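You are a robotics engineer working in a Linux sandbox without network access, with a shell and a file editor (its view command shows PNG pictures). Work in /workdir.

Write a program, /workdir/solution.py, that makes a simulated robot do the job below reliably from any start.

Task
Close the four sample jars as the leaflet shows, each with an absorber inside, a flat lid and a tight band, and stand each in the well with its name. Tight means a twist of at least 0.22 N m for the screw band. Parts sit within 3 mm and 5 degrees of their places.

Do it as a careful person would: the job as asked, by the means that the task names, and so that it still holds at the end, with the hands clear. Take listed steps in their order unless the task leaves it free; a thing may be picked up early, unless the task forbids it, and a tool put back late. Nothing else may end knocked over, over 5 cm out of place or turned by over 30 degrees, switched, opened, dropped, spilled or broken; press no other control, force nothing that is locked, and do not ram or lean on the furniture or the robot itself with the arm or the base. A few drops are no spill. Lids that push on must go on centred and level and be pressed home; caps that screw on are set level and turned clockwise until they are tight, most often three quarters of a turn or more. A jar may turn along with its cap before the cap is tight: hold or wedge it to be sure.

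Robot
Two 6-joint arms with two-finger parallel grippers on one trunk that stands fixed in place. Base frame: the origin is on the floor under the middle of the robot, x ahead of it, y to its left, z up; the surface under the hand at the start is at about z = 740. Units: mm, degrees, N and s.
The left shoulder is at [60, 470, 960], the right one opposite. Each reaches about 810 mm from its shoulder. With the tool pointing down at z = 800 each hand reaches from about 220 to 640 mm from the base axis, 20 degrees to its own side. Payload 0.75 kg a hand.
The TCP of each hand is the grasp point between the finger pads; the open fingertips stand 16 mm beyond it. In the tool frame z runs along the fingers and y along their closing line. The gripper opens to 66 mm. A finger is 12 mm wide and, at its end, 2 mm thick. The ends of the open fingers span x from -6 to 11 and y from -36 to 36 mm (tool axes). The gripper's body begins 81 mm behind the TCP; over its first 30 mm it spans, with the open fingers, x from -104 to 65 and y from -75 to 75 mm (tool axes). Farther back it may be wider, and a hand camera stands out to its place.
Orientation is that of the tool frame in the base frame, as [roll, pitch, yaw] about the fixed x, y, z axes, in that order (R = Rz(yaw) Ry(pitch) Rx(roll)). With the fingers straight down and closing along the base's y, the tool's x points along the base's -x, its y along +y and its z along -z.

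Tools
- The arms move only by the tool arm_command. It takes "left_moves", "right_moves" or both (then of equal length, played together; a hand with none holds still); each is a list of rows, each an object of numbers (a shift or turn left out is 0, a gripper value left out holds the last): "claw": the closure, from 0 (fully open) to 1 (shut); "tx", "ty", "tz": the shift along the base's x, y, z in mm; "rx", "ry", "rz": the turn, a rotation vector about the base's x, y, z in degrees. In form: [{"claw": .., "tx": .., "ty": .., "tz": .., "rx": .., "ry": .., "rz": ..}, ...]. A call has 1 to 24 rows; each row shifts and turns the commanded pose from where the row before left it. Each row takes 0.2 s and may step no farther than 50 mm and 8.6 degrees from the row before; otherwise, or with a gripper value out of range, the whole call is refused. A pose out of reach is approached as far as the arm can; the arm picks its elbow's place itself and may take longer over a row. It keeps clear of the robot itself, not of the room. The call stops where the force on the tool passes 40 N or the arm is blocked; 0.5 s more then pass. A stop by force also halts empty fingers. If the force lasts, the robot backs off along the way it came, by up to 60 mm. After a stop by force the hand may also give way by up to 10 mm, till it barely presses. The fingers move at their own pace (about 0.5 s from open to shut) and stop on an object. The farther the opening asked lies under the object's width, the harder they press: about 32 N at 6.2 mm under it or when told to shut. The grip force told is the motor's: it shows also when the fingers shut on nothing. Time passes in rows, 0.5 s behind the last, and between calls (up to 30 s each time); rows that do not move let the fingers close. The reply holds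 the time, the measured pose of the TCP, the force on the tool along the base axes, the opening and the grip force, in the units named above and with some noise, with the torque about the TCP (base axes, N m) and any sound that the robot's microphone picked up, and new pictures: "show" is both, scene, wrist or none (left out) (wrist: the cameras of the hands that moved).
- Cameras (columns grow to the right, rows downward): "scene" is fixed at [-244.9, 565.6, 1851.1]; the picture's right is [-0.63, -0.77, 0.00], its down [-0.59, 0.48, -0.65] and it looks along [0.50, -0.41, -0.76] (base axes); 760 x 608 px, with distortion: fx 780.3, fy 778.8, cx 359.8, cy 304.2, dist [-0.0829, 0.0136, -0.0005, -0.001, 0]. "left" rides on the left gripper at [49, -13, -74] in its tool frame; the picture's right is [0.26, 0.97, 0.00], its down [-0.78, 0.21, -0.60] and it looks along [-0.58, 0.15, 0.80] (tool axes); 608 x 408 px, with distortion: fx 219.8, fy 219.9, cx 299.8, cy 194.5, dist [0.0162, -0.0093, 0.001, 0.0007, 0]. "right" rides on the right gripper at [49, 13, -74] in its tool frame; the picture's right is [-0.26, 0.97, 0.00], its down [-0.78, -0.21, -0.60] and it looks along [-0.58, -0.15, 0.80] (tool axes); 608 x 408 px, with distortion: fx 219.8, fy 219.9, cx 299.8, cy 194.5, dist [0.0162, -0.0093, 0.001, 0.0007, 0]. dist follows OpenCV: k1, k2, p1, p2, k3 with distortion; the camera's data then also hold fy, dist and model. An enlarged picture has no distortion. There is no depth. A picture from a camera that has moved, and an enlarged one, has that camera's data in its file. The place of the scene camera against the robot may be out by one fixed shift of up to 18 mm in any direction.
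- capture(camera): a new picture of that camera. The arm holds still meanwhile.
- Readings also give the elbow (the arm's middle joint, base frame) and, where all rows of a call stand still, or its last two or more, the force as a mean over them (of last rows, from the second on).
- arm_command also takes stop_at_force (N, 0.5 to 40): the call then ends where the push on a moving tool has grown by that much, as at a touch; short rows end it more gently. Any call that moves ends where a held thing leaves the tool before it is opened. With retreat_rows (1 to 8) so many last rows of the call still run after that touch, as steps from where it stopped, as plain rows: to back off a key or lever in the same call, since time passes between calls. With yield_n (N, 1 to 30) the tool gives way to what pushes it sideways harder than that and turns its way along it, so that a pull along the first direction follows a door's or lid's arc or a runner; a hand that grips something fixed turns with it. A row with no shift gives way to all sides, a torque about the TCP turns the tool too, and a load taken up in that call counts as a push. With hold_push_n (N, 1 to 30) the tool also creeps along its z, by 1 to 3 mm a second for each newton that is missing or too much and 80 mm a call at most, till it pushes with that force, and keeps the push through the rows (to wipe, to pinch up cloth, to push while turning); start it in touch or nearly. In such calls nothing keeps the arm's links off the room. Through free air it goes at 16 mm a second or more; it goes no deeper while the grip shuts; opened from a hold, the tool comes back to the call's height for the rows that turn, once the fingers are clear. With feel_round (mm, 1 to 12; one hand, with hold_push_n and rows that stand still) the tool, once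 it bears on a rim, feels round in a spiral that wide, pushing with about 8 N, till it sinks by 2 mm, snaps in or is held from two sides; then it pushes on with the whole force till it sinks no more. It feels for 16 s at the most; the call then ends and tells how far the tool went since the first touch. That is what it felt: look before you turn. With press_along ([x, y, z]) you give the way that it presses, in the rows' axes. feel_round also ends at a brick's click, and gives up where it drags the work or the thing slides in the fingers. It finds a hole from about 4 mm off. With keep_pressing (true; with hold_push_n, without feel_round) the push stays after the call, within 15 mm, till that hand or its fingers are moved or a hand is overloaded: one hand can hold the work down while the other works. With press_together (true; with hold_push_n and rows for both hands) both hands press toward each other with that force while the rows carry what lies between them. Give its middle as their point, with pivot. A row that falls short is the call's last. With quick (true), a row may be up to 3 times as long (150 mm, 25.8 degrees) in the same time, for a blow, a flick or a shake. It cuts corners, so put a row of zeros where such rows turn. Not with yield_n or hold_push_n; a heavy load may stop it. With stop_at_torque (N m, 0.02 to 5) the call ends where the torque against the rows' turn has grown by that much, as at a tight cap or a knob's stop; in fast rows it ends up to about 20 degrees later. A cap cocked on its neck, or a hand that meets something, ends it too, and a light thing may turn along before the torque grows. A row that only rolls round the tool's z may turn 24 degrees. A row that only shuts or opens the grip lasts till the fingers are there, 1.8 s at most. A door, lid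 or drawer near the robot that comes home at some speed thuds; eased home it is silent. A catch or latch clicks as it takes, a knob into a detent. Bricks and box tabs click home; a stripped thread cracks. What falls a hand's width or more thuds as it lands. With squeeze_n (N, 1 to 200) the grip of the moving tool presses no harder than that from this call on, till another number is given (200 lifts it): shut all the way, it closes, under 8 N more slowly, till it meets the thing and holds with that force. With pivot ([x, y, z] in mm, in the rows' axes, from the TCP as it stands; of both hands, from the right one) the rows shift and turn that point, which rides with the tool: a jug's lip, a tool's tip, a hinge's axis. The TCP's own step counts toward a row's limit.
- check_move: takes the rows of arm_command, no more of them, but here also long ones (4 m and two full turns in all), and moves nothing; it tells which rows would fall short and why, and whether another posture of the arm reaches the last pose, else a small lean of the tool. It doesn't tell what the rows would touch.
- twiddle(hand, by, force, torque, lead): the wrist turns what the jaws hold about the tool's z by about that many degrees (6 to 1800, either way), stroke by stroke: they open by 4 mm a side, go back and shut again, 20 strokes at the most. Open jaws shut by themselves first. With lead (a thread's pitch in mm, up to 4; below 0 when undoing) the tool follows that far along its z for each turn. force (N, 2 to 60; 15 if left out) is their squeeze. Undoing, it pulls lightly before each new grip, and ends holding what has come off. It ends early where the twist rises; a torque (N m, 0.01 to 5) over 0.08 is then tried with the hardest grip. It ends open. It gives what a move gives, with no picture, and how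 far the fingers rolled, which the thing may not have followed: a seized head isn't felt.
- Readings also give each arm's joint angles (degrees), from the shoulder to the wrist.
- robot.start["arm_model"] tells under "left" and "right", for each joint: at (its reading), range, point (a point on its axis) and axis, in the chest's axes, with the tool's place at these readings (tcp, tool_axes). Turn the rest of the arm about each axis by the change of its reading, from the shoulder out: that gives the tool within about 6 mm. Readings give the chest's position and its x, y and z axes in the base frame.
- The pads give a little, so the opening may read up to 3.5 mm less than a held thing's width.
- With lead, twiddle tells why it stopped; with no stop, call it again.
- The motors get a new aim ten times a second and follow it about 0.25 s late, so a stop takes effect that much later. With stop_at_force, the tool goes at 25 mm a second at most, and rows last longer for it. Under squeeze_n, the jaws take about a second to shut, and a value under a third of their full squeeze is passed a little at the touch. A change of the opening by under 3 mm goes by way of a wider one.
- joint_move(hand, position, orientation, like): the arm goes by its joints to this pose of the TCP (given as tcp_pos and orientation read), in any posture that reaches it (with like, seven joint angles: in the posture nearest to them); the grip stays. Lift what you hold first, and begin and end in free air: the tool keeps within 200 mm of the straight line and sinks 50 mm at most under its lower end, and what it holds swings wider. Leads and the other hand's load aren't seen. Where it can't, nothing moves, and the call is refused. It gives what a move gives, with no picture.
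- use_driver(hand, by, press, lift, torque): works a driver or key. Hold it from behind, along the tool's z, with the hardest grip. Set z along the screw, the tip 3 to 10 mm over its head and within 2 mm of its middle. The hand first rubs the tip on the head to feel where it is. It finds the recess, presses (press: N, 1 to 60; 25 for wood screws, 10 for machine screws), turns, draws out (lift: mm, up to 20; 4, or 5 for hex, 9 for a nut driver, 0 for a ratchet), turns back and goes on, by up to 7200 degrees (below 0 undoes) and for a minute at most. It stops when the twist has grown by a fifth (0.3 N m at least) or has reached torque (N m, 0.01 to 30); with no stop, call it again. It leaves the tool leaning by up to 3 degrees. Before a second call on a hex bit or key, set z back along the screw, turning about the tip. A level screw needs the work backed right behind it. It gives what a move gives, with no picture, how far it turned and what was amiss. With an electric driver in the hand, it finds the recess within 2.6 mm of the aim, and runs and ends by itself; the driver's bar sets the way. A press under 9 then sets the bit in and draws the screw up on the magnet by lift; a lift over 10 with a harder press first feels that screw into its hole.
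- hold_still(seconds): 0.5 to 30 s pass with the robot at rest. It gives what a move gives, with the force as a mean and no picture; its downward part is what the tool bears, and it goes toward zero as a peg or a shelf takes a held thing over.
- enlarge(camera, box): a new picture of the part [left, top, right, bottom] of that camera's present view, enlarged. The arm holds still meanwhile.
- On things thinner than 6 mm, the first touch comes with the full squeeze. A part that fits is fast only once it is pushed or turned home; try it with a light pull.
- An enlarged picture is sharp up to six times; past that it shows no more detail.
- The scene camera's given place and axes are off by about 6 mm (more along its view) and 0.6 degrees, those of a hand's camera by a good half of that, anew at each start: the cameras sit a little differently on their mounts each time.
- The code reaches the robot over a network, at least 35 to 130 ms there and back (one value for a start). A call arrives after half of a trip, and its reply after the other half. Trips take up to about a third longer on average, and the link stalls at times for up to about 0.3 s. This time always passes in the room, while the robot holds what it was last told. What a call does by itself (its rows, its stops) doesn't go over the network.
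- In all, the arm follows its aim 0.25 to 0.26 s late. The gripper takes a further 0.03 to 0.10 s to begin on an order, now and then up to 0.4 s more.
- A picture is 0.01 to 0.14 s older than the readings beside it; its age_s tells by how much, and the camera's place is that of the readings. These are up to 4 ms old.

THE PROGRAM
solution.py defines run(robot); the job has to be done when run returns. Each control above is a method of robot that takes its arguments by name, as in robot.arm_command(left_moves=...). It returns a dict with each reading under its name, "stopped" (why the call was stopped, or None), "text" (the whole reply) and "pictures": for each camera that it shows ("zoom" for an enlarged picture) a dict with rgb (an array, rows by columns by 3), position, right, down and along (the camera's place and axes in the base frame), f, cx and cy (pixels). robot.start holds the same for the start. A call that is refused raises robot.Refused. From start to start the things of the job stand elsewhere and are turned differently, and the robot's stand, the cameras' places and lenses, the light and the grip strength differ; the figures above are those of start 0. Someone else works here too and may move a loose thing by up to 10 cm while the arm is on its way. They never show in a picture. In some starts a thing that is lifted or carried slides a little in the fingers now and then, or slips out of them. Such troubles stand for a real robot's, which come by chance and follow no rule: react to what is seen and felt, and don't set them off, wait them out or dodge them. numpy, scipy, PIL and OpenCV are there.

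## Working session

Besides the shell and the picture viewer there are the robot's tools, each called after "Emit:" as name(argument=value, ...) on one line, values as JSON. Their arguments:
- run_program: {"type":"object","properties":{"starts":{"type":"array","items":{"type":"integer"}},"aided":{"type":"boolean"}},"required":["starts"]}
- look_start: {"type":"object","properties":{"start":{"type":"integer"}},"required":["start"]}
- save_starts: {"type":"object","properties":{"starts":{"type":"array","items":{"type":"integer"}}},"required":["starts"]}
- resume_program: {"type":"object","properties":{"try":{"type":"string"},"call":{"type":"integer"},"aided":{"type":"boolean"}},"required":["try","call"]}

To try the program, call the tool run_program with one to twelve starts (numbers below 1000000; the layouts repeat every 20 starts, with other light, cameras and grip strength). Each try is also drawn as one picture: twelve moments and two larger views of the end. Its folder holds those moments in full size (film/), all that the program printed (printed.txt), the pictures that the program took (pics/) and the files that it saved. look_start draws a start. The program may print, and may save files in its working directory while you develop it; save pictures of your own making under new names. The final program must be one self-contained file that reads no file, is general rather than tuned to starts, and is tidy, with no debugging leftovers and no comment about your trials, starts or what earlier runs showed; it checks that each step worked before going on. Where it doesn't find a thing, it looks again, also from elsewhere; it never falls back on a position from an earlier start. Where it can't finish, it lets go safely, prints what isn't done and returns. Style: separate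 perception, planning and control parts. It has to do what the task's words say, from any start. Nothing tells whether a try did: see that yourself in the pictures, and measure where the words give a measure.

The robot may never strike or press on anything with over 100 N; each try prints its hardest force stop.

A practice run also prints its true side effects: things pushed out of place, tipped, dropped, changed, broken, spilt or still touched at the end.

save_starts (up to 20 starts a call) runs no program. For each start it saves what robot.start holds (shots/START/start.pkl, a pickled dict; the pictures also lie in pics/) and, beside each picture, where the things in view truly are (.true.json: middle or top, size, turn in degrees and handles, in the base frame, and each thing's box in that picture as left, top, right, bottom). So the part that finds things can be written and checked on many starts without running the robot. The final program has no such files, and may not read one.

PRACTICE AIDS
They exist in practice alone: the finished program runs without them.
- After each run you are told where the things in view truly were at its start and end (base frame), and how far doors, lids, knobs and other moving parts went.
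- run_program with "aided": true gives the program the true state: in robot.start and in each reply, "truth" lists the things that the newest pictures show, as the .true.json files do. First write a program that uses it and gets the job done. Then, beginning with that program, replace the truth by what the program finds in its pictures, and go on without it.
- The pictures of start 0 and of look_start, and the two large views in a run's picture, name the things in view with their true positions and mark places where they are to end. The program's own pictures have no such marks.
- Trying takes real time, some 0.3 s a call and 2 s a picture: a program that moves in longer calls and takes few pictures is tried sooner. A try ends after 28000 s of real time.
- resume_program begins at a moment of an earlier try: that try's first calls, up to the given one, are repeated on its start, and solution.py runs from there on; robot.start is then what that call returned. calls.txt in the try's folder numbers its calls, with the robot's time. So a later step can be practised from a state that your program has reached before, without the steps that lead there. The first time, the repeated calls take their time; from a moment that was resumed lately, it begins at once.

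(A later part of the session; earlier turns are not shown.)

```bash
cd /workdir; cat src/b_things.py src/b_ztable.py
```

```text
# A jar's origin is the middle of its filling's top; a lid's or band's the middle of its top face;
# a sachet's lies behind the middle of its stripe, with x out of the printed face. z is up through the thing.
# For each kind: its radius, and how far it reaches below and above its origin.
EXTENT = {"jar": (28.0, 34.3, 23.7), "lid": (26.2, 4.6, 0.0), "band": (29.5, 14.0, 0.0), "sachet": (15.0, 22.0, 6.0)}
STRIPE_Z = 768.0
SEATED = {"jar": 18.3, "lid": 43.2, "band": 50.0}  # heights over a well's mouth; the band's before it is turned
# The heights at which things stand on the table or a board; their height and tilt on a board's edge.
STANDING = {"jar": (774.3, 789.3), "band": (753.7, 768.7), "lid": (768.3, 759.6, 744.6), "sachet": (STRIPE_Z,)}
LEANING = {"jar": (782.0, 25.0), "band": (763.0, 21.0)}
# Ways to come to rest beside the seat: so far aside, so much higher, and so tilted (the side it lies toward up).
ASKEW = {"jar": [(3, 0, 0), (4, 3, 7), (8, 7, 12)],
         "lid": [(2, 0, 0), (2, -2.5, 0), (5, 2, 7.3), (2, 1.8, 4.4), (9, 2, 8)],
         "band": [(2, 0, 0), (2, -3.5, 0), (-1.5, 3, 8), (-4, 3, 9), (2, 7, 0), (-6, 3, 17), (-10, 0, 29)]}
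JAR_PROFILE = [(25.2, 23.7), (28.0, 8.7), (28.0, -12.0), (28.0, -33.3)]  # radius and height
LID_PROFILE = [(26.15, 0.0), (26.15, -1.6)]
BAND_PROFILE = [(28.7, 0.0), (29.5, -13.7)]
FILLING_RADIUS, MOUTH_RADIUS, BAND_HOLE = 24.7, 22.0, 21.55
FILLING_TINT = {"tomato": (0.82, 0.35), "spinach": (-0.34, 0.63), "pumpkin": (0.36, 0.9), "beet": (0.72, -0.46)}
LID_EDGE_STEP = unit([-0.2, -0.5, -0.85])  # from a lid's face to its brown edge
BAND_TINT, WOOD_TINT, WHITE_TINT = (0.12, 0.37), (0.22, 0.35), (0.02, 0.05)


class Thing:
    """A jar, lid, band or sachet where it was seen. Only jars have a name."""

    def __init__(self, kind, T, name=None, quality=0.0):
        self.kind, self.pose, self.name, self.quality = kind, T, name, quality
        self.position, self.axis = T[:3, 3], T[:3, 2]
        self.radius, self.below, self.above = EXTENT[kind]
        self.tilt = angle_between(self.axis, UP)
        self.top = self.position[2] + self.above + self.radius * np.sin(np.radians(self.tilt))

    def at(self, T):
        return Thing(self.kind, T, self.name, self.quality)

    def apart(self, point):
        return norm(self.position[:2] - point[:2])

    def hull(self):
        """Points round its foot and its top."""
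        return apply(self.pose, [[x * self.radius, y * self.radius, z] for z in (-self.below, self.above)
                                 for x, y in circle_outline((0, 0, 0), 1.0, ANY, 12)[:, :2]])


def hide_thing(view, thing):
    """Mark what a thing covers in a picture as hidden; a band may be seen through."""
    if thing.kind != "band":
        return view.hide(thing.hull(), 1.5)
    section = np.array([[BAND_HOLE, 0, 0], [BAND_HOLE, 0, -3], [29.5, 0, 0], [29.5, 0, -14], [27, 0, -14]])
    for turn in range(0, 360, 12):
        view.hide(apply(thing.pose, np.vstack([section @ rot_z(turn + more).T for more in (0, 12)])), 0.8)


def ray_radius(outline, eye, z):
    """How far from the axis the lines of sight to an outline's points pass the height z."""
    points = outline[:, :3]
    return np.linalg.norm((points + (eye - points) * (z - points[:, 2:]) / (eye[2] - points[:, 2:]))[:, :2], axis=1)


def silhouette(profile, eye):
    """The parts of a stack of circles that form its outer contour as seen from eye."""
    parts = []
    for radius, z in profile:
        circle = circle_outline((0, 0, z), radius, ANY, 90)
        parts.append(circle[np.all([ray_radius(circle, eye, h) > r + 0.15 for r, h in profile if h != z], 0)])
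    return parts


def thing_outline(thing, view):
    eye = apply(inv(thing.pose), view.camera[:3, 3])
    if thing.kind == "lid":
        side = silhouette(LID_PROFILE, eye)[1]
        face = circle_outline((0, 0, 0), LID_PROFILE[0][0], ANY, 90)
        face[face[:, 6:8] @ unit(eye[:2]) > 0.5, 9:] = LID_EDGE_STEP
        return np.vstack([face, side[::2]])
    if thing.kind == "band":
        return np.vstack([circle_outline((0, 0, 0), r, ANY, 90) for r in (BAND_HOLE, BAND_PROFILE[0][0])]
                         + silhouette(BAND_PROFILE, eye)[1:])
    red, blue = np.subtract(FILLING_TINT[thing.name], (0.12, 0.2)) * [1, -1]
    filling = circle_outline((0, 0, 0), FILLING_RADIUS, unit((red + blue) / 3 - np.array([red, 0, blue])), 120)
    clear = (ray_radius(filling, eye, 23.7) < MOUTH_RADIUS) & (ray_radius(filling, eye, 13.0) < MOUTH_RADIUS + 0.5)
    return np.vstack(silhouette(JAR_PROFILE, eye) + [filling[clear]])


def fit_thing(view, guess, reach, shift, tilt):
    """A round thing moved from guess onto the picture; it may be shift mm and tilt degrees off."""
    thing, spread = guess, np.r_[np.broadcast_to(shift, 3), tilt, tilt, 0.01]
    for reach in (reach, max(1.0, reach / 3)):
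        fit = fit_outline(view, thing_outline(thing, view), thing.pose, reach, spread, guess.pose)
        thing = thing.at(fit.pose)
    thing.quality = fit.count / max(fit.seen.sum(), 0.6 * len(fit.seen))
    return thing


def guess_at(view, spot, z, axis, depth):
    """A thing at height z, with this axis, that would be spotted where spot is: depth mm under its origin."""
    eye = view.camera[:3, 3]
    point = eye + (spot.position - eye) * (z - depth * axis[2] - eye[2]) / (spot.position[2] - eye[2])
    if spot.kind == "jar" and depth == 0:  # the neck hides the near side of the filling's top
        sight = unit(eye - point)
        point = point + 9.0 * (sight / max(sight @ axis, 0.6) - axis)
    return spot.at(pose(point + depth * axis, rot_between(UP, axis)))


def fit_lying(view, spot, heights, depth=0.0):
    """Fit a spotted thing: level at one of these heights, or else leaning on a board's edge."""
    best = best_of(fit_thing(view, guess_at(view, spot, z, UP, depth), 3.0, (8, 8, 2), 0.3) for z in heights)
    if best.quality > 0.85 or spot.kind not in LEANING:
        return best
    z, tilt = LEANING[spot.kind]
    guesses = [guess_at(view, spot, z, rot(rot_z(turn) @ [tilt, 0, 0])[:, 2], depth) for turn in range(0, 360, 30)]
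    leaning = best_of(fit_thing(view, guess, 3.5, (8, 8, 4), 5.0) for guess in guesses)
    if leaning.quality < 0.85:
        leaning = refit(view, leaning, (8, 8, 4), 5.0) or leaning
    return leaning if leaning.tilt > 12 and leaning.quality > best.quality + 0.03 else best


def best_of(things):
    return max(things, key=lambda thing: thing.quality, default=None)


def like(colours, tint, within):
    """Where log colours have about this tint and are not black."""
    return (np.linalg.norm(chroma(colours) - tint, axis=-1) < within) & (colours.max(-1) > np.log(45))


def is_white(colours):
    return (colours[..., 0] - colours[..., 2] < 0.3) & like(colours, WHITE_TINT, 0.3) & (colours.min(-1) > np.log(80))


def ring_kernel(inner, outer, cell):
    steps = np.arange(-int(outer / cell) - 1, int(outer / cell) + 2) * cell
    spots = steps[None] + 1j * steps[:, None]
    ring = (np.abs(spots) >= inner) & (np.abs(spots) <= outer)
    return (ring / ring.sum()).astype(np.float32), np.angle(spots)


def disc(radius, cell):
    return (ring_kernel(0, radius, cell)[0] > 0).astype(np.uint8)


def share(mask, inner, outer, cell):
    """For each cell of a map, the share of a ring round it that lies in mask."""
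    return cv2.filter2D(mask.astype(np.float32), -1, ring_kernel(inner, outer, cell)[0], borderType=cv2.BORDER_CONSTANT)


def roundness(colours, seen, radius, cell):
    """For each cell of a map, how much of a circle round it runs along an edge."""
    channels = np.dstack([colours.mean(2), 2 * chroma(colours)])
    field = ((cv2.Sobel(channels, -1, 1, 0) + 1j * cv2.Sobel(channels, -1, 0, 1)) ** 2).sum(2)
    field *= cv2.erode(seen.astype(np.uint8), np.ones((3, 3))) / (np.abs(field) + (0.15 * cell) ** 2)
    ring, angle = ring_kernel(radius - 1.2, radius + 1.2, cell)
    return sum(cv2.filter2D(part.astype(np.float32), -1, ring * wave(2 * angle), borderType=cv2.BORDER_CONSTANT)
               for part, wave in ((field.real, np.cos), (field.imag, np.sin)))


def peaks(score, points, least, most):
    """The points of a map where score peaks above least, best first."""
    found, score = [], score.copy()
    while len(found) < most and score.max() > least:
        found.append(points.reshape(-1, 3)[score.argmax()])
        score[np.linalg.norm(points - found[-1], axis=2) < 30] = 0
    return found


def map_around(view, centre, radius):
    """A level map for things within radius of centre: cell, points, colours, seen, and where to look."""
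    cell = 1.5 if radius > 100 else 1.0
    points, colours, seen = view.ground(centre, radius + 32, cell)
    return cell, points, colours, seen, np.linalg.norm(points - centre, axis=2) < radius


def spot_jars(view, centre, radius, gaps=6.2):
    """Rough places of the jars near centre, from the colour of their fillings. gaps: mm of glass edges to bridge."""
    cell, points, colours, seen, near = map_around(view, centre, radius + 10)
    found = []
    for name, tint in FILLING_TINT.items():
        mask = cv2.morphologyEx((like(colours, tint, 0.27) & seen).astype(np.uint8), cv2.MORPH_CLOSE, disc(gaps / 2, cell))
        mask = cv2.morphologyEx(mask, cv2.MORPH_OPEN, disc(9, cell))
        score = share(mask, 0, 25, cell) * near * mask
        if score.max() > 0.3:
            patches = cv2.connectedComponents(mask)[1]
            found.append(Thing("jar", pose(points[patches == patches.flat[score.argmax()]].mean(0)), name, score.max()))
    return found


def find_jars(view, centre, radius, heights=STANDING["jar"]):
    found = []
    for gaps, depth in ((0.0, 0.0), (6.2, 13.0), (6.2, 6.0)):  # by the filling's top, else by all of it
        sure = {jar.name for jar in found if jar.quality > 0.85}
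        found += [fit_lying(view, spot, heights, depth) for spot in spot_jars(view, centre, radius, gaps) if spot.name not in sure]
    found = [best_of(jar for jar in found if jar.name == name) for name in WELLS]
    return [jar for jar in found if jar and jar.quality > 0.68]


def tinted(view, thing, radius, tint, within):
    """Whether the top of a thing, at this radius, has about this tint."""
    pixels = view.project(apply(thing.pose, circle_outline((0, 0, 0), radius, ANY, 24)[:, :3]))
    pixels = pixels[view.shows(pixels)]
    return len(pixels) > 0 and like(view.sample(view.log, pixels[None]), tint, within).mean() > 0.6


def looks_right(view, thing):
    """Whether a fitted round thing has the colour of its kind."""
    if thing.kind == "jar":
        return filling_map(view, thing, 23.0)[0].sum() > 150 / 0.5 ** 2
    return tinted(view, thing, *{"lid": (22.5, WHITE_TINT, 0.2), "band": (25.2, BAND_TINT, 0.22)}[thing.kind])


def find_lids(view, centre, radius, heights=STANDING["lid"]):
    cell, points, colours, seen, near = map_around(view, centre, radius)
    score = roundness(colours, seen, 26.0, cell) * share(like(colours, WHITE_TINT, 0.2), 0, 20, cell) * near
    found = [fit_lying(view, Thing("lid", pose(point)), heights) for point in peaks(score, points, 0.25, 6)]
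    return [lid for lid in found if lid.quality > 0.7 and looks_right(view, lid)]


def find_bands(view, centre, radius, heights=STANDING["band"]):
    cell, points, colours, seen, near = map_around(view, centre, radius)
    score = roundness(colours, seen, 21.6, cell) + roundness(colours, seen, 28.75, cell)
    score *= share(like(colours, BAND_TINT, 0.2), 23, 27, cell) * near / 2
    found = [fit_lying(view, Thing("band", pose(point)), heights) for point in peaks(score, points, 0.16, 6)]
    return [band for band in found if band.quality > 0.62 and looks_right(view, band)]


def blobs(mask, points):
    """Each patch of a map's mask as its middle, its long direction, its length and its width."""
    count, labels, stats, _ = cv2.connectedComponentsWithStats(mask.astype(np.uint8))
    for label in range(1, count):
        if stats[label, cv2.CC_STAT_AREA] >= 10:
            patch = points[labels == label]
            spread, axes = np.linalg.eigh(np.cov(patch[:, :2].T))
            yield patch.mean(0), np.r_[axes[:, 1], 0], *np.sqrt(12 * np.abs(spread[::-1]))


def sachet_at(middle, along, behind=0.0):
    """An upright sachet, so many mm behind a line; its printed face is to the robot."""
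    facing = cross(UP, along) * np.sign(along[1])
    return Thing("sachet", pose(middle - behind * facing, rot_z(azimuth(facing))), quality=0.8)


def spot_sachets(view, centre, radius):
    """Rough places of the sachets near centre, from the dark marks that they make on their board."""
    cell, points, colours, seen, near = map_around(view, centre, radius)
    light = colours.mean(2)
    dark = cv2.morphologyEx(light, cv2.MORPH_BLACKHAT, np.ones((int(15 / cell),) * 2)) > 0.3
    dark &= (share(is_white(colours) & seen, 20, 26, cell) > 0.6) & seen & near
    return [sachet_at(middle, along) for middle, along, length, width in blobs(dark, points)
            if 20 < length < 42 and width < 18]


def find_sachets(view, centre, radius, heights=STANDING["sachet"]):
    """Upright sachets near centre, by the red stripe on their white face."""
    points, colours, seen = view.ground(np.r_[centre[:2], heights[0]], radius + 14, 0.4)
    red = cv2.morphologyEx(((chroma(colours)[..., 0] > 0.4) & seen).astype(np.uint8), cv2.MORPH_OPEN, np.ones((2, 2)))
    return [sachet_at(middle, along, 3.0) for middle, along, length, width in blobs(red, points)
            if 18 < length < 27 and width < 7]


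FINDERS = {"jar": find_jars, "sachet": find_sachets, "lid": find_lids, "band": find_bands}


def find_near(view, kind, point, radius, name=None, heights=None):
    """The thing of this kind and name that is nearest to point, within radius, or None."""
    heights = heights or STANDING[kind]
    found = FINDERS[kind](view, np.r_[point[:2], np.mean(heights[:2])], radius, heights)
    found = [thing for thing in found if thing.name == name and thing.apart(point) < radius]
    return min(found, key=lambda thing: thing.apart(point), default=None)


def refit(view, thing, shift, tilt):
    """A thing fitted anew where it is expected, or None if it is not there."""
    if thing.kind == "sachet":
        return find_near(view, "sachet", thing.position, 10.0)
    seen = fit_thing(view, thing, 1.5, shift, tilt)
    if seen.quality < 0.85:
        guesses = [thing.at(shifted(thing.pose, rot_z(turn) @ [3.0, 0, 0])) for turn in range(0, 360, 60)]
        seen = best_of([seen] + [fit_thing(view, guess, 2.5, shift, tilt) for guess in guesses])
    return seen if seen.quality > 0.6 else None


def find_held(view, tool, held):
    """A held round thing in the tool frame, or None. It may have slid, or swung about the closing line."""
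    seen = refit(view, held.at(tool @ held.pose), 3.0, 3.0)
    if seen is None or seen.quality < 0.8:
        pads = pose([PAD_X, 0, 12])
        guesses = [held.at(shifted(tool @ pads @ pose(R=rot([0, swing, 0])) @ inv(pads) @ held.pose, -slide * UP))
                   for slide in (0, 4, 8, 12) for swing in (-24, -12, 0, 12, 24)]
        seen = best_of([seen] * bool(seen) + [fit_thing(view, guess, 3.0, 3.0, 5.0) for guess in guesses])
    return seen.at(inv(tool) @ seen.pose) if seen.quality > 0.6 else None


def find_seated(view, kind, mouth, name):
    """The jar in a well, or the lid or band on that jar, even if it lies askew; None if there is none."""
    level = Thing(kind, pose(mouth + SEATED[kind] * UP), name if kind == "jar" else None)
    best = fit_thing(view, level, 3.0, (3, 3, 0.05 if kind == "jar" else 2), 0.05 if kind == "jar" else 0.3)
    for aside, up, tilt in ASKEW[kind]:
        if best.quality < (0.7 if kind == "jar" else 0.93):
            guesses = [level.at(pose(level.position + rot_z(turn) @ [aside, 0, up], rot(rot_z(turn) @ [0, -tilt, 0])))
                       for turn in range(0, 360, 30 if tilt else 60)]
            other = best_of(fit_thing(view, guess, 2.5, 3.0, 0.3 + abs(tilt) / 6) for guess in guesses)
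            best = other if other.quality > best.quality + (0.03 if tilt else 0) else best
    return best if best.quality > 0.62 and looks_right(view, best) else None


def filling_map(view, jar, radius):
    """Where the middle of a jar's filling shows its own colour, and where another, in cells of 0.5 mm."""
    points, colours, seen = view.ground(jar.position + 4 * UP, radius, 0.5)
    middle = seen & (np.linalg.norm(points[..., :2] - jar.position[:2], axis=2) < radius)
    own = like(colours, FILLING_TINT[jar.name], 0.33)
    return middle & own, middle & ~own


def covered_filling(view, jar):
    """The area of a jar's filling, in mm2, that something hides."""
    return filling_map(view, jar, 19.0)[1].sum() * 0.5 ** 2


class Table:
    """The table from above, pieced together from pictures: its wood, its boards and the leaflet."""

    CELL, CORNER = 2.0, np.array([100.0, -700.0])

    def __init__(self):
        self.xy = self.CORNER + self.CELL * np.moveaxis(np.indices((420, 740)), 0, -1)
        self.colours = np.zeros(self.xy.shape[:2] + (3,), np.float32)
        self.steepness = np.zeros(self.xy.shape[:2])
        self.wood = self.boards = np.zeros(self.xy.shape[:2], bool)
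        self.heights = np.where(self.xy[..., 0] < 205, PLATFORM_Z, TABLE_Z).astype(np.float32)

    def cells(self, points):
        index = np.rint((np.asarray(points)[..., :2] - self.CORNER) / self.CELL).astype(int)
        return tuple(np.moveaxis(np.clip(index, 0, np.array(self.heights.shape) - 1), -1, 0))

    def hull(self, points):
        """The cells under the convex hull of some points."""
        mask = np.zeros(self.heights.shape, np.uint8)
        return cv2.fillConvexPoly(mask, cv2.convexHull(np.stack(self.cells(points)[::-1], -1).astype(np.int32)), 1) > 0

    def disc(self, radius):
        return disc(radius, self.CELL)

    def add(self, view):
        points = np.dstack([self.xy, np.full(self.heights.shape, BOARD_Z)])
        pixels, sight = view.project(points), view.camera[:3, 3] - points
        steepness = sight[..., 2] / np.linalg.norm(sight, axis=2) * view.shows(pixels) * (view.local(points)[..., 2] > 10)
        better = steepness > 0.9 * self.steepness
        self.colours[better], self.steepness[better] = view.sample(view.log, pixels)[better], steepness[better]

    def read(self, holder):
        """Tell wood, boards and leaflet apart. The leaflet leans back behind the holder's first place."""
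        seen, tint, light = self.steepness > 0.5, chroma(self.colours), self.colours.mean(2)
        warmth, middle = tint.sum(2), seen & (np.abs(self.xy - (480, 50)) < (200, 640)).all(2)
        wood_warmth = np.percentile(warmth[middle], 65)
        self.wood = seen & (np.abs(warmth - wood_warmth) < 0.25) & like(self.colours, WOOD_TINT, 0.3)
        white = seen & (warmth < wood_warmth - 0.28) & like(self.colours, WHITE_TINT, 0.3)
        white &= light > np.median(light[middle & self.wood]) - 0.3
        count, patches = cv2.connectedComponents(cv2.morphologyEx(white.astype(np.uint8), cv2.MORPH_OPEN, self.disc(9)))
        self.boards = np.zeros_like(white)
        for patch in (self.xy[patches == label] for label in range(1, count)):
            x, y = patch.mean(0) - holder[:2, 3]
            if len(patch) * self.CELL ** 2 > 20000 and -190 < x < 130 and abs(y) < 480:
                self.boards |= self.hull(cv2.boxPoints(cv2.minAreaRect(patch.astype(np.float32))))
        beside = cv2.dilate(self.boards.astype(np.uint8), self.disc(12)) > 0
        ahead, aside = np.moveaxis(self.xy - holder[:2, 3], -1, 0)
        paper = white & ~beside & (ahead > 105) & (np.abs(aside) < 330)
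        paper = cv2.morphologyEx(paper.astype(np.uint8), cv2.MORPH_OPEN, self.disc(4))
        behind = np.maximum.accumulate(cv2.dilate(paper, self.disc(14)), 0).cumsum(0) * self.CELL
        self.heights = np.maximum.reduce([np.where(self.xy[..., 0] < 205, PLATFORM_Z, TABLE_Z), self.boards * BOARD_Z,
                                          np.minimum(TABLE_Z + 1.8 * behind, 1010)]).astype(np.float32)
```

```bash
cd /workdir; cat src/d_planning.py src/a_geometry.py
```

```text
# ======================================================================== planning

GAZE = (300.0, 100.0)  # the middle of what a hand's camera sees clear of the fingers
OPEN = 66.0
TRANSIT_Z = 838.0  # above everything that stands on the table, bar the leaflet

# How each kind is held: the opening before, the squeeze, the height on the thing that meets which depth of
# the tool and within how much, the openings that show a good hold, and the leans against its axis to choose from.
Grip = namedtuple("Grip", "opening squeeze height depth tall widths leans")
GRIPS = {"jar": Grip(OPEN, 200, 2.7, 9.0, 2.0, (51.0, 58.5), range(-32, 33, 8)),
         "sachet": Grip(40.0, 10, 1.0, 11.0, 1.2, (20.0, 29.0), range(20, 36, 5)),
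         "lid": Grip(OPEN, 10, -1.0, 13.3, 0.6, (47.0, 54.0), range(-8, 41, 6)),
         "band": Grip(OPEN, 25, -4.0, 12.0, 1.0, (55.0, 60.5), range(-8, 41, 6))}
# A sachet is let go on a slant, so that it falls flat; this is its pose about the point that is aimed.
SLANT = pose(R=rot([0, 35, 0])) @ pose([0, 0, 8])


def hand_points(opening):
    """Points on the outside of the fingers and of the gripper's body, in the tool frame."""
    sections = [(16, -4, 10.5, 2.5), (8, -5.5, 12, 6), (-5, -9.5, 14, 11), (-20, -14, 17, 18), (-40, -20, 23, 45)]
    fingers = [[x, side * (opening / 2 + y), z] for z, front, back, thickness in sections
               for x in np.linspace(front, back, 3) for y in np.linspace(0, thickness, 3) for side in (-1, 1)]
    return np.array(fingers + [[x, y, -81] for x in np.linspace(-104, 65, 7) for y in np.linspace(-75, 75, 7)])


OPEN_HAND = hand_points(OPEN)


def well(holder, name):
    return apply(holder, [*WELLS[name], 0])


def holder_corners(holder, margin=0.0):
    return apply(holder, [[x * (HOLDER_SIZE[0] / 2 + margin), y * (HOLDER_SIZE[1] / 2 + margin), 0]
                          for x in (-1, 1) for y in (-1, 1)])


class Relief:
    """The height of whatever stands on each spot of the table."""

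    def __init__(self, table, holder, things):
        self.table, self.heights = table, table.heights.copy()
        solids = [(thing.hull(), thing.top) for thing in things]
        for corners, top in solids + ([] if holder is None else [(holder_corners(holder), HOLDER_Z)]):
            under = table.hull(corners)
            self.heights[under] = np.maximum(self.heights[under], top)
        self.close, self.wide = (cv2.dilate(self.heights, table.disc(margin)) for margin in (2.1, 8.1))

    def room(self, points, heights=None):
        """How far the lowest of these points is above what lies under or beside it."""
        return (points[:, 2] - (self.wide if heights is None else heights)[self.table.cells(points)]).min()

    def crowding(self, points):
        """A cost for coming near things; infinite for running into them."""
        room = self.room(points, self.close)
        return np.inf if room < -2 else max(0, 2 - room) + min(max(0, -self.room(points)), 10) / 6


def strain(body, T):
    """How awkward the arm's posture is at T; infinite where it should not go."""
    if body.chain.span(T) > 596:
        return np.inf
    q = body.joints(T)
    room = np.minimum(q - body.chain.limits[:, 0], body.chain.limits[:, 1] - q)
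    if q[4] < 14 or room.min() < 6 or abs(q[3]) > 100:
        return np.inf
    return (max(0, 55 - q[2]) / 15) ** 2 + (max(0, 40 - q[4]) / 20) ** 2 + (q[3] / 90) ** 2 + (q[5] / 150) ** 2


def cheapest(options):
    """The first of least cost among (cost, choice) pairs."""
    return min(options, key=lambda option: option[0], default=(np.inf, None))


def bearing(body, point):
    return azimuth(point - body.chain.shoulder)


def drawn_in(body, T, span=592.0):
    """T, moved toward the shoulder if its wrist would be farther from it than span."""
    wrist = apply(T, body.chain.wrist_in_tool) - body.chain.shoulder
    excess = norm(wrist[:2]) - math.sqrt(max(span ** 2 - wrist[2] ** 2, 300.0 ** 2))
    return shifted(T, -max(excess, 0) * np.r_[unit(wrist[:2]), 0])


def plan_route(body, relief, start, goal, solid):
    """Poses over start and goal, and any between, that take the tool's solid points clear of all."""
    def raised(T, floor):
        lift = floor - apply(T, solid)[:, 2].min()
        return drawn_in(body, shifted(T, lift * UP)) if lift > 0 else T

    def shortfall(route):
        joints = [body.joints(T) for T in route]
        points = np.vstack([apply(body.tool(a + f * (b - a)), solid) for a, b in zip(joints, joints[1:])
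                            for f in np.linspace(0.1, 0.9, 7)])
        return max(0, TRANSIT_Z - 6 - points[:, 2].min(), 8 - relief.room(points))

    options = []
    for floor in TRANSIT_Z + np.array([0, 20, 45]):
        first, last = raised(start, floor), raised(goal, floor)
        hub = raised(drawn_in(body, body.tool((body.joints(first) + body.joints(last)) / 2), 460.0), floor + 20)
        for route in ([first, last], [first, hub, last]):
            options.append((shortfall(route), route))
            if options[-1][0] == 0:
                return route
    return cheapest(options)[1]


def gazing(body, target, R, distance, pixel=GAZE):
    """The tool pose with axes R whose camera sees target at that pixel and distance."""
    ray = unit(np.r_[(pixel - body.lens.centre) / body.lens.focal, 1])
    return pose(target - R @ apply(body.mount, ray * distance), R)


def plan_view(body, relief, target, distance, lean, heading):
    """A tool pose for a clear look at target, as near this lean and heading as the arm likes."""
    options = []
    for turn in range(-90, 91, 30):
        for more in range(-24, 41, 8):
            T = gazing(body, target, tool_axes(heading + turn, lean + more), distance)
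            sight = target + np.outer([45, 60, 75, 90], unit(apply(T, body.mount[:3, 3]) - target))
            if relief.room(apply(T, OPEN_HAND)) > 10:
                options.append(((more / 10) ** 2 + (turn / 70) ** 2 + 4 * (relief.room(sight) < 0) + strain(body, T), T))
    return cheapest(options)


def calibration_views(body, holder, count):
    """Views of the holder with the joints set as differently as may be."""
    found = []
    for distance in (230, 300):
        for turn in (-70, -35, 0, 35, 70):
            for lean in (-10, 10, 30, 50):
                for side in (-25, 0, 25):
                    R = rot_z(bearing(body, holder)) @ rot([side, 0, 0]) @ tool_axes(0, lean) @ rot_z(turn)
                    T = gazing(body, holder, R, distance)
                    points = apply(T, OPEN_HAND)
                    if points[:, 2].min() > 870 and points[:, 0].max() < holder[0] + 160 and strain(body, T) < 2.5:
                        found.append((body.joints(T) * [2, 1, 1, 0.7, 1, 0.5], T))
    chosen = [min(found, key=lambda f: strain(body, f[1]))]
    while len(chosen) < count:
        chosen.append(max(found, key=lambda f: min(norm(f[0] - c[0]) for c in chosen)))
    route = [chosen.pop(0)]
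    while chosen:
        route.append(chosen.pop(int(np.argmin([norm(c[0] - route[-1][0]) for c in chosen]))))
    return [T for _, T in route]


def grasp_pose(thing, heading, lean):
    grip, R = GRIPS[thing.kind], thing.pose[:3, :3] @ tool_axes(heading, lean)
    return pose(apply(thing.pose, [0, 0, grip.height]) - R @ [PAD_X, 0, grip.depth], R)


def hover_height(thing):
    """How far a grasp must be drawn back for the fingertips to be well clear of the thing."""
    return 18.0 + thing.above - GRIPS[thing.kind].height


def carried_frame(held):
    """The frame, in the tool's, that is to be level over the goal when a held thing is let go."""
    return held.pose @ inv(SLANT) if held.kind == "sachet" else held.pose


def levelled(T, held, goal):
    """The tool pose near T that has the held thing level at goal."""
    frame = carried_frame(held)
    R = rot_between((T @ frame)[:3, 2], UP) @ T[:3, :3]
    return pose(goal - R @ frame[:3, 3], R)


def plan_release(body, relief, held, goal):
    """The best tool pose in which to let a held thing go at goal."""
    hand, options = hand_points(GRIPS[held.kind].opening), []
    for spin in range(0, 360, 15):
        T = pose(goal, rot_z(spin)) @ inv(carried_frame(held))
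        cost = strain(body, T) if body.chain.span(shifted(T, 25 * UP)) < 596 else np.inf
        if np.isfinite(cost):
            options.append((cost + relief.crowding(apply(T, hand)), T))
    return cheapest(options)


def plan_grasp(body, relief, thing, goal):
    """The best grasp of a thing from which it can be let go at goal."""
    grip, hand, options = GRIPS[thing.kind], hand_points(GRIPS[thing.kind].opening), []
    back, sideways = hover_height(thing) * thing.axis, 0.3 if thing.tilt > 14 else 0.05
    for lean in grip.leans:
        held = thing.at(inv(grasp_pose(thing, 180, lean)) @ thing.pose)
        later = plan_release(body, relief, held, goal)[0] + (0 if thing.kind == "sachet" else (lean / 30) ** 2)
        for heading in ([180] if thing.kind == "sachet" else range(0, 360, 15)) if np.isfinite(later) else []:
            T = grasp_pose(thing, heading, lean)
            points = apply(T, hand)
            cost = relief.crowding(np.vstack([points, points + back / 2, points + back]))
            if np.isfinite(cost) and body.chain.span(shifted(T, back)) < 596:
                options.append((later + cost + strain(body, T) + (T[2, 1] / sideways) ** 2, T))
    return cheapest(options)


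def corridor(table, holder, place, margin):
    """The cells that the holder sweeps on its way to place."""
    return table.hull(np.vstack([holder_corners(holder, margin), holder_corners(place, margin)]))


def in_the_way(table, holder, place, things):
    """The things that the holder would meet, or that would be hard to grasp beside it afterwards."""
    swept = corridor(table, holder, place, 0.0) | corridor(table, shifted(holder, 0.3 * (place - holder)[:3, 3]), place, 16.0)
    return [thing for thing in things if thing.kind != "sachet" and swept[table.cells(thing.hull())].any()]


def reach_cost(bodies, holder):
    """How hard it is for the left hand to stand upright over each well, and the right to lean over it."""
    left, right = (max(norm((well(holder, name) - bodies[hand].chain.shoulder)[:2]) for name in WELLS) for hand in HANDS)
    return np.inf if left > 582 or right > 715 else (max(0, left - 550) / 14) ** 2 + (max(0, right - 675) / 18) ** 2


def plan_working_place(bodies, table, holder, things):
    """Where the holder should stand for both hands to reach its wells."""
    options = [(reach_cost(bodies, holder), holder)]
    for x in range(340, 451, 10):
        for y in range(20, 131, 10):
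            place = pose((x, y, holder[2, 3]), holder[:3, :3])
            cost = reach_cost(bodies, place) + 1 + norm((place - holder)[:2, 3]) / 100 + (max(0, 385 - x) / 20) ** 2
            if cost < cheapest(options)[0]:
                cost += 0.03 * (corridor(table, holder, place, 7.0) & table.boards).sum()
                options.append((cost + 0.4 * len(in_the_way(table, holder, place, things)), place))
    return cheapest(options)[1]


def plan_drag(body, relief, holder, shift):
    """A grasp of the wood between two wells by which to draw the holder along."""
    hand, options = hand_points(52.0), []
    for pair in (("tomato", "spinach"), ("pumpkin", "beet"), ("tomato", "pumpkin"), ("spinach", "beet")):
        a, b = (well(holder, name) for name in pair)
        middle = (a + b) / 2 - 2 * UP
        askew = angle_between(middle - holder[:3, 3], shift)
        for heading in azimuth(a - b) + np.array([-90, 90]):
            for lean in range(0, 31, 10):
                R = tool_axes(heading, lean)
                T = pose(middle - R @ [PAD_X, 0, 9], R)
                cost = sum(strain(body, shifted(T, way)) for way in (30 * UP, shift)) / 2
                cost += sum(relief.crowding(apply(shifted(T, f * shift), hand)) for f in (0, 0.5, 1))
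                options.append((cost + (askew / 60) ** 2 + (lean / 30) ** 2, T))
    return cheapest(options)


def plan_push(body, relief, holder, home):
    """Where to set both open fingertips against a side of the holder, and how to move them, to bring it nearer home."""
    way, options = (home - holder)[:3, 3] * [1, 1, 0], []
    for axis in (0, 1):
        inward = holder[:3, axis] * np.sign(holder[:3, axis] @ way)
        along = rot_z(np.clip(angle_about(UP, inward, way), -18, 18)) @ inward
        shift = along * min(along @ way, 80.0)
        touch = holder[:3, 3] - along * (HOLDER_SIZE[axis] / 2 + 4.5) / (along @ inward) - 9 * UP
        for lean in range(0, 31, 5):
            R = tool_axes(azimuth(inward), lean)
            T = pose(touch - 10 * inward - R @ [0, 0, TIP_Z], R)
            end = shifted(T, 10 * inward + shift)
            cost = strain(body, T) + strain(body, end) + relief.crowding(apply(T, OPEN_HAND)) + ((lean - 12) / 12) ** 2
            options.append((cost + norm(way - shift) / 5, (T, end)))
    return cheapest(options)


def plan_parking(body, relief, thing, barred=None):
    """A free, flat spot in easy reach, as the point where the thing's origin will be."""
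    table, options = relief.table, []
    highest = cv2.dilate(relief.heights, np.ones((51, 51)))
    allowed = True if barred is None else cv2.dilate(barred.astype(np.uint8), np.ones((45, 45))) == 0
    for surface, z in ((table.wood, TABLE_Z), (table.boards, BOARD_Z)):
        flat = cv2.blur(surface.astype(np.float32), (39, 39)) > 0.97
        free = flat & (highest <= z + 0.1) & allowed
        for x, y in table.xy[::8, ::8][free[::8, ::8]]:
            reach = norm((x, y) - body.chain.shoulder[:2])
            if 300 < reach < 540:
                spot = np.array([x, y, z + thing.below])
                options.append((thing.apart(spot) / 200 + ((reach - 450) / 80) ** 2, spot))
    return cheapest(options)
"""Close four sample jars as the leaflet shows and leave each in the well with its name.

Parts of the program:
  geometry     poses and the arm's kinematic chain
  perception   finds things in pictures and fits their outlines
  calibration  learns each arm's joint offsets and camera mount from views of the holder
  planning     chooses grasps, viewpoints and a place for the holder
  control      moves an arm against its joint friction
  job          the leaflet's steps, each with its check

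Units: mm, degrees, N. Poses are 4 x 4 matrices.
"""
import math
from collections import namedtuple

import cv2
import numpy as np
from scipy.optimize import least_squares

# ======================================================================== geometry

UP = np.array([0.0, 0.0, 1.0])
HANDS = ("left", "right")


def norm(v):
    return math.hypot(*v)


def unit(v):
    return np.asarray(v, float) / max(norm(v), 1e-12)


def cross(a, b):
    return np.array([a[1] * b[2] - a[2] * b[1], a[2] * b[0] - a[0] * b[2], a[0] * b[1] - a[1] * b[0]])


def rot(vector):
    """Rotation matrix of a rotation vector."""
    return cv2.Rodrigues(np.radians(np.asarray(vector, float)))[0]


def rotvec(R):
    """Rotation vector of a rotation matrix (under a half turn)."""
    v = 0.5 * np.array([R[2, 1] - R[1, 2], R[0, 2] - R[2, 0], R[1, 0] - R[0, 1]])
    return unit(v) * np.degrees(np.arctan2(norm(v), 0.5 * (np.trace(R) - 1)))


def rot_z(angle):
    return rot([0, 0, angle])


def rot_between(a, b):
    """The smallest rotation that takes direction a to direction b."""
    return rot(unit(cross(a, b)) * angle_between(a, b))


def angle_between(a, b):
    return math.degrees(math.atan2(norm(cross(a, b)), np.dot(a, b)))


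def angle_about(axis, a, b):
    """The turn about axis that takes a to b."""
    a, b = a - axis * (a @ axis), b - axis * (b @ axis)
    return math.degrees(math.atan2(cross(a, b) @ axis, a @ b))


def azimuth(v):
    return math.degrees(math.atan2(v[1], v[0]))


def wrap(angle):
    return (angle + 180.0) % 360.0 - 180.0


def orthonormal(M):
    u, _, vt = np.linalg.svd(np.asarray(M, float))
    return u @ vt


def pose(position=(0, 0, 0), R=np.eye(3)):
    T = np.eye(4)
    T[:3, :3], T[:3, 3] = R, position
    return T


def inv(T):
    return pose(-T[:3, :3].T @ T[:3, 3], T[:3, :3].T)


def apply(T, points):
    return np.asarray(points, float) @ T[:3, :3].T + T[:3, 3]


def shifted(T, shift):
    return pose(T[:3, 3] + shift, T[:3, :3])


def from_rpy(angles):
    return rot_z(angles[2]) @ rot([0, angles[1], 0]) @ rot([angles[0], 0, 0])


def to_rpy(R):
    return np.degrees([np.arctan2(R[2, 1], R[2, 2]), -np.arcsin(R[2, 0]), np.arctan2(R[1, 0], R[0, 0])])


def tool_axes(heading, lean=0.0):
    """Fingers down, then leant so that they point toward heading; the closing line stays level."""
    return rot_z(heading) @ rot([0, -lean, 0]) @ np.diag([-1.0, 1.0, -1.0])


class Chain:
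    """The six turning joints of one arm, as the robot describes them."""

    JOINTS = [0, 1, 3, 4, 5, 6]

    def __init__(self, start, hand):
        model = start["arm_model"][hand]
        chest = pose(start["chest position"], orthonormal(np.transpose(start["chest axes"])))
        self.home = np.array(model["at"])[self.JOINTS]
        self.limits = np.array(model["range"])[self.JOINTS]
        self.points = apply(chest, model["point"])[self.JOINTS]
        self.axes = np.array([unit(chest[:3, :3] @ a) for a in np.array(model["axis"])[self.JOINTS]])
        self.tool = chest @ pose(model["tcp"], orthonormal(np.transpose(model["tool_axes"])))
        self.shoulder, self.elbow, self.wrist = self.points[[1, 2, 4]]
        self.wrist_in_tool = apply(inv(self.tool), self.wrist)
        self.upper, self.fore = norm(self.elbow - self.shoulder), norm(self.wrist - self.elbow)

    def link(self, joint, turn):
        R = rot(self.axes[joint] * turn)
        return pose(self.points[joint] - R @ self.points[joint], R)

    def forward(self, q):
        T = np.eye(4)
        for joint, turn in enumerate(q - self.home):
            T = T @ self.link(joint, turn)
        return T @ self.tool

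    def span(self, T):
        """Distance from the shoulder to the wrist for the tool pose T."""
        return norm(apply(T, self.wrist_in_tool) - self.shoulder)

    def inverse(self, T):
        """Joint angles for T with the elbow up and the wrist bent down."""
        return self.solve(T @ inv(self.forward(self.solve(T))) @ T)

    def solve(self, T):
        """The same in closed form, for axes that meet exactly."""
        axes, d = self.axes, np.zeros(6)
        wrist = apply(T, self.wrist_in_tool) - self.shoulder
        d[0] = angle_about(axes[0], self.wrist - self.shoulder, wrist)
        bend = (wrist @ wrist - self.upper ** 2 - self.fore ** 2) / (2 * self.upper * self.fore)
        d[2] = np.degrees(np.arccos(np.clip(bend, -1, 1)))
        d[2] -= angle_about(axes[2], self.elbow - self.shoulder, self.wrist - self.elbow)
        d[1] = angle_about(axes[1], apply(self.link(2, d[2]), self.wrist) - self.shoulder,
                           rot(-axes[0] * d[0]) @ wrist)
        arm = rot(axes[0] * d[0]) @ rot(axes[1] * d[1]) @ rot(axes[2] * d[2])
        rest = arm.T @ T[:3, :3] @ self.tool[:3, :3].T
        along = self.tool[:3, 2]
        forearm = unit(self.wrist - self.elbow)
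        d[4] = angle_between(forearm, rest @ along) - angle_about(axes[4], forearm, along)
        d[3] = angle_about(axes[3], rot(axes[4] * d[4]) @ along, rest @ along)
        spin = (rot(axes[3] * d[3]) @ rot(axes[4] * d[4])).T @ rest
        d[5] = angle_about(axes[5], axes[4], spin @ axes[4])
        return wrap(self.home + d)
```

```bash
cd /workdir; cat tmp/ed.py tmp/lib.py tmp/t16.py tmp/t13.py exp/e22.py; ls runs | tail -30; du -sh runs; df -h . | tail -1
```

```text
def edit(p,*pairs):
    p='/workdir/'+p; s=open(p).read()
    for a,b in pairs:
        if isinstance(a,tuple):
            i=s.index(a[0]); j=s.index(a[1],i) if a[1] else len(s); s=s[:i]+b+s[j:]
        else:
            assert s.count(a)==1,(p,a,s.count(a)); s=s.replace(a,b)
    open(p,'w').write(s)
import pickle,glob,sys,time,json
sys.path.insert(0,'/workdir/tmp')
for f in sorted(glob.glob('/workdir/src/[a-z]_*.py')): exec(compile(open(f).read(),f,'exec'))
from sheet import sheet
np.set_printoptions(precision=2,suppress=True,linewidth=200)
def load(run):
    P=pickle.load(open(sorted(glob.glob(f'/workdir/runs/{run}*/pics.pkl'),key=len)[0],'rb'))
    for p in P:
        if np.ndim(p['pic']['rgb'])<3: p['pic']['rgb']=cv2.imdecode(p['pic']['rgb'],1)
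        v=p['view']=View(p['pic'],p['camera'])
        if p.get('tool') is not None:
            for hull in finger_hulls(p['width']): v.hide(apply(p['tool'],hull),1.0)
    return P
def draw(v,items,scale=1,base=None):
    im=cv2.resize(v.rgb,None,fx=scale,fy=scale,interpolation=cv2.INTER_CUBIC) if base is None else base
    for pts,col in items:
        for p in (v.project(pts)+.5)*scale-.5: cv2.circle(im,(int(round(p[0])),int(round(p[1]))),1,col if not isinstance(col,int) else (255,0,255),-1)
    return im
def drawfit(v,outline,f,scale=1,base=None):
    pts=apply(f.pose,outline[:,:3]); return draw(v,[(pts[f.good],(0,255,255)),(pts[~f.good&f.seen],(255,0,0))],scale,base)
from t15 import *
Pf=[(25.2,23.7),(28,8.7),(28,-2),(28,-12),(28,-18)]
E=np.array([fit(d,var(Pf,ANY,[0,1,2,3,5])) for d in D]); F=np.array([fit(d,var(Pf,ANY,[5])) for d in D])
out=[]
for d,e,f in zip(D,E,F):
    if d['H'] is None: print(d['run'],d['i'],'no H'); continue
    w=mk(d['wide']); H=pose(np.array(d['H']['centre'])+[0,0,13]+d['off'],rot_z(d['H']['yaw']))
    for k in d['wide']['truth']:
        if k['name'].endswith(' jar'): w.hide(Thing('jar',pose(np.array(k['centre'])+d['off']+[0,0,5.3])).hull(),1.5)
    fh=fit_outline(w,HOLDER_OUTLINE,H,3.0,[8,8,2,.4,.4,4])
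    R=rot_z(-azimuth(d['ref']-d['v'].camera[:3,3]))
    m=well(fh.pose,d['name']); g=R@(m+[0,0,18.3]-d['ref'])
    out.append(np.r_[e[:2],g])
    print(d['run'],d['i'],'el %.0f'%(90-angle_between(d['v'].camera[:3,3]-d['ref'],UP)),e.round(2),f.round(2),'well',g.round(1),fh.count,round(fh.support,2))
out=np.array(out); print(out.mean(0),out.std(0))
# dataset: jar close-ups with the local frame offset of that hand
from lib import *
from multiprocessing import Pool
def tr(truth,kind,pos,lim=14):
    c=[k for k in truth if k['name'].endswith(kind)]
    k=min(c,key=lambda k:norm(np.array(k['centre'])-pos),default=None)
    return None if k is None or norm(np.array(k['centre'][:2])-pos[:2])>lim else k
def one(run):
    P=load(run); offs={}; out=[]
    for i,p in enumerate(P):
        if 'release' in p and p['release']['kind'] in('lid','band') and P[i-1]['tag'].endswith('check_hold'):
            r=p['release']; h=P[i-1]; kind=r['kind']; pos=(h['tool']@inv(r['tool'])@r['held'])[:3,3]
            J=tr(h['truth'],' jar',pos,20)
            for x,t in((pos,h['truth']),(r['held'][:3,3],r['truth'])):
                A=tr(t,kind,x)
                if A and J and abs(A['centre'][2]-x[2])<14: offs.setdefault((p['hand'],J['name']),[]).append(x-A['centre']-[0,0,2.3 if kind=='lid' else 7])
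        if p['tag'].endswith('examine/look_in') and p['tag'].startswith(('add_lid','add_band')):
            J=tr(p['truth'],' jar',p['target'],20); A=tr(p['truth'],'lid',p['target']); B=tr(p['truth'],'band',p['target'])
            if J and A and not B and A['tilt']<1:
                t=find_seated(p['view'],'lid',p['target']-34*UP,None)
                if t and t.quality>.85: offs.setdefault((p['hand'],J['name']),[]).append(t.position-A['centre']-[0,0,2.3])
    for i,p in enumerate(P):
        if p['tag'].endswith('examine/look_in') and p['hand']=='right':
            J=tr(p['truth'],' jar',p['target'],20)
            if J and not tr(p['truth'],'lid',p['target'],20) and not tr(p['truth'],'band',p['target'],20):
                o=offs.get((p['hand'],J['name']))
                if o and len(o)>=3:
                    H=tr(p['truth'],'holder',p['target'],200); name=J['name'].split()[0]
                    p.pop('view'); w=dict(P[i+1]); w.pop('view')
                    out.append(dict(run=run[-3:],i=i,p=p,wide=w,name=name,off=np.median(o,0)*.5+np.mean(o,0)*.5,sd=np.std(o,0),n=len(o),true=np.array(J['centre']),H=H))
    return out
if __name__=='__main__':
    R=sum(Pool(2).map(one,[f'032_start{s}' for s in (100,101,102,103,104,106,107,108)]),[])
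    pickle.dump(R,open('t13.pkl','wb'))
    for r in R: print(r['run'],r['i'],r['name'],r['n'],r['off'].round(1),r['sd'].round(1))

def _run(robot):
    st = pickle.load(open('/workdir/shots/103/start.pkl', 'rb')); now = robot.start
    robot.start = dict(st); job = Job(robot); s = job.scout; robot.start = now
    E = [[-0.14,0.06,-0.23,0.5,-0.4,0.26,2.32,-1.76,-0.48,-0.07,-0.31,0.], [0.03,0.02,0.07,-0.27,-0.7,0.04,-0.71,2.46,5.98,0.05,-0.56,-0.01]]
    for h, e in zip(HANDS, E): s.bodies[h].set(np.array(e)); s.arms[h].read(now)
    s.holder = s.home = pose([373.8, 73.4, 766.6], rot_z(-11.6)); s.active = 'left'; arm = s.arms['left']
    def tr():
        _LAST['truth'] = _truth(_LAST['reply']); return _near('band', arm.pose[:3, 3]), _near('jar', arm.pose[:3, 3]), _near('holder', arm.pose[:3, 3])
    def take(name, spin=-135):
        band = s.examine(arm, name, ['band']); arm.grip(OPEN)
        R = tool_axes(bearing(arm.body, band.position)) @ rot_z(spin)
        arm.travel(pose(band.position + 29 * UP, R), s.relief())
        band = refit(arm.look(band.position, 45.0), band, (3, 3, 3), 0.3)
        arm.approach(pose(band.position + 5.5 * UP, R), within=0.6, tall=0.8); arm.grip(0.0, squeeze_n=200)
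        return band
    def leave():
        arm.grip(OPEN); arm.aim_known = False; arm.rise(40.0)
    def turn(label, angle, step, **k):
        q0, t0 = arm.q[5], arm.reply['t']; rows = int(angle / step); log('X before', label, 'z', arm.pose[2, 3].round(1), 'F', arm.force, 'M', arm.torque, tr())
        try: arm.send([arm.aim @ pose(R=rot_z(angle * j / rows)) for j in range(1, rows + 1)], **k); r = 'through'
        except Setback as e: r = str(e)
        log('X after ', label, r[:90], '| rolled %.0f in %.1fs' % (q0 - arm.q[5], arm.reply['t'] - t0), 'z', arm.pose[2, 3].round(1), 'F', arm.force, 'M', arm.torque, tr())
    def tilt(band, deg, depth):
        foot = pose(np.r_[arm.aim[:2, 3], arm.aim[2, 3] - 62]); ax = arm.pose[:3, 0] * [1, 1, 0]
        arm.send([shifted(foot @ pose(R=rot(unit(ax) * deg * j / 6)) @ inv(foot) @ arm.aim, -depth * UP * j / 6) for j in range(1, 7)], rest=1)
    for n, name in enumerate(['beet', 'spinach', 'pumpkin', 'tomato']):
        band = take(name); arm.press(8)
        turn('free', 280, 11.7 if n % 2 else 8, stop_at_torque=0.12)
        if arm.aim_known: arm.press(-10)
        leave()
        band = take(name)
        if n == 0:
            arm.press(10); turn('second', 200, 8, stop_at_torque=0.12); leave()
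            for M in (0.2, 0.25, 0.3):
                take(name, -45); arm.press(22); turn(f'press22 {M}', 60, 4, stop_at_torque=M); leave()
        if n == 1:
            turn('second push', 190, 8, stop_at_torque=0.25, hold_push_n=12); leave()
            for N, M in ((12, 0.25), (18, 0.25), (18, 0.3)):
                take(name, -45); turn(f'hold{N} {M}', 60, 4, stop_at_torque=M, hold_push_n=N); leave()
        if n == 2:
            arm.press(10); turn('second', 200, 8, stop_at_torque=0.12); leave()
            for deg, depth, M in ((8, 10, 0.3), (12, 10, 0.3), (-12, 14, 0.35)):
                take(name, -45); tilt(band, deg, depth); turn(f'tilt{deg} {depth} {M}', 40, 4, stop_at_torque=M); leave()
        if n == 3:
            arm.press(10); turn('second', 200, 8, stop_at_torque=0.12); leave()
            for side, depth, M in ((10, 12, 0.3), (16, 12, 0.3), (-16, 16, 0.35)):
                take(name, -15); way = unit(arm.pose[:3, 0] * [1, 1, 0]) * side - depth * UP
                arm.send([shifted(arm.aim, way * j / 5) for j in range(1, 6)], rest=1); turn(f'side{side} {depth} {M}', 40, 4, stop_at_torque=M); leave()
    s.examine(arm, 'tomato', ['band'])
019_start5
020_start1
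021_start1
022_start1
023_start1
024_start16
025_start16
026_start22
026_start24
026_start25
026_start32
026_start33
026_start38
027_start1
027_start5
028_start5
029_start1
029_start12
029_start5
030_start12
031_start12
032_start100
032_start101
032_start102
032_start103
032_start104
032_start106
032_start107
032_start108
034_start103
1.5G	runs
/dev/vda        252G  3.1G   79G   4% /
```

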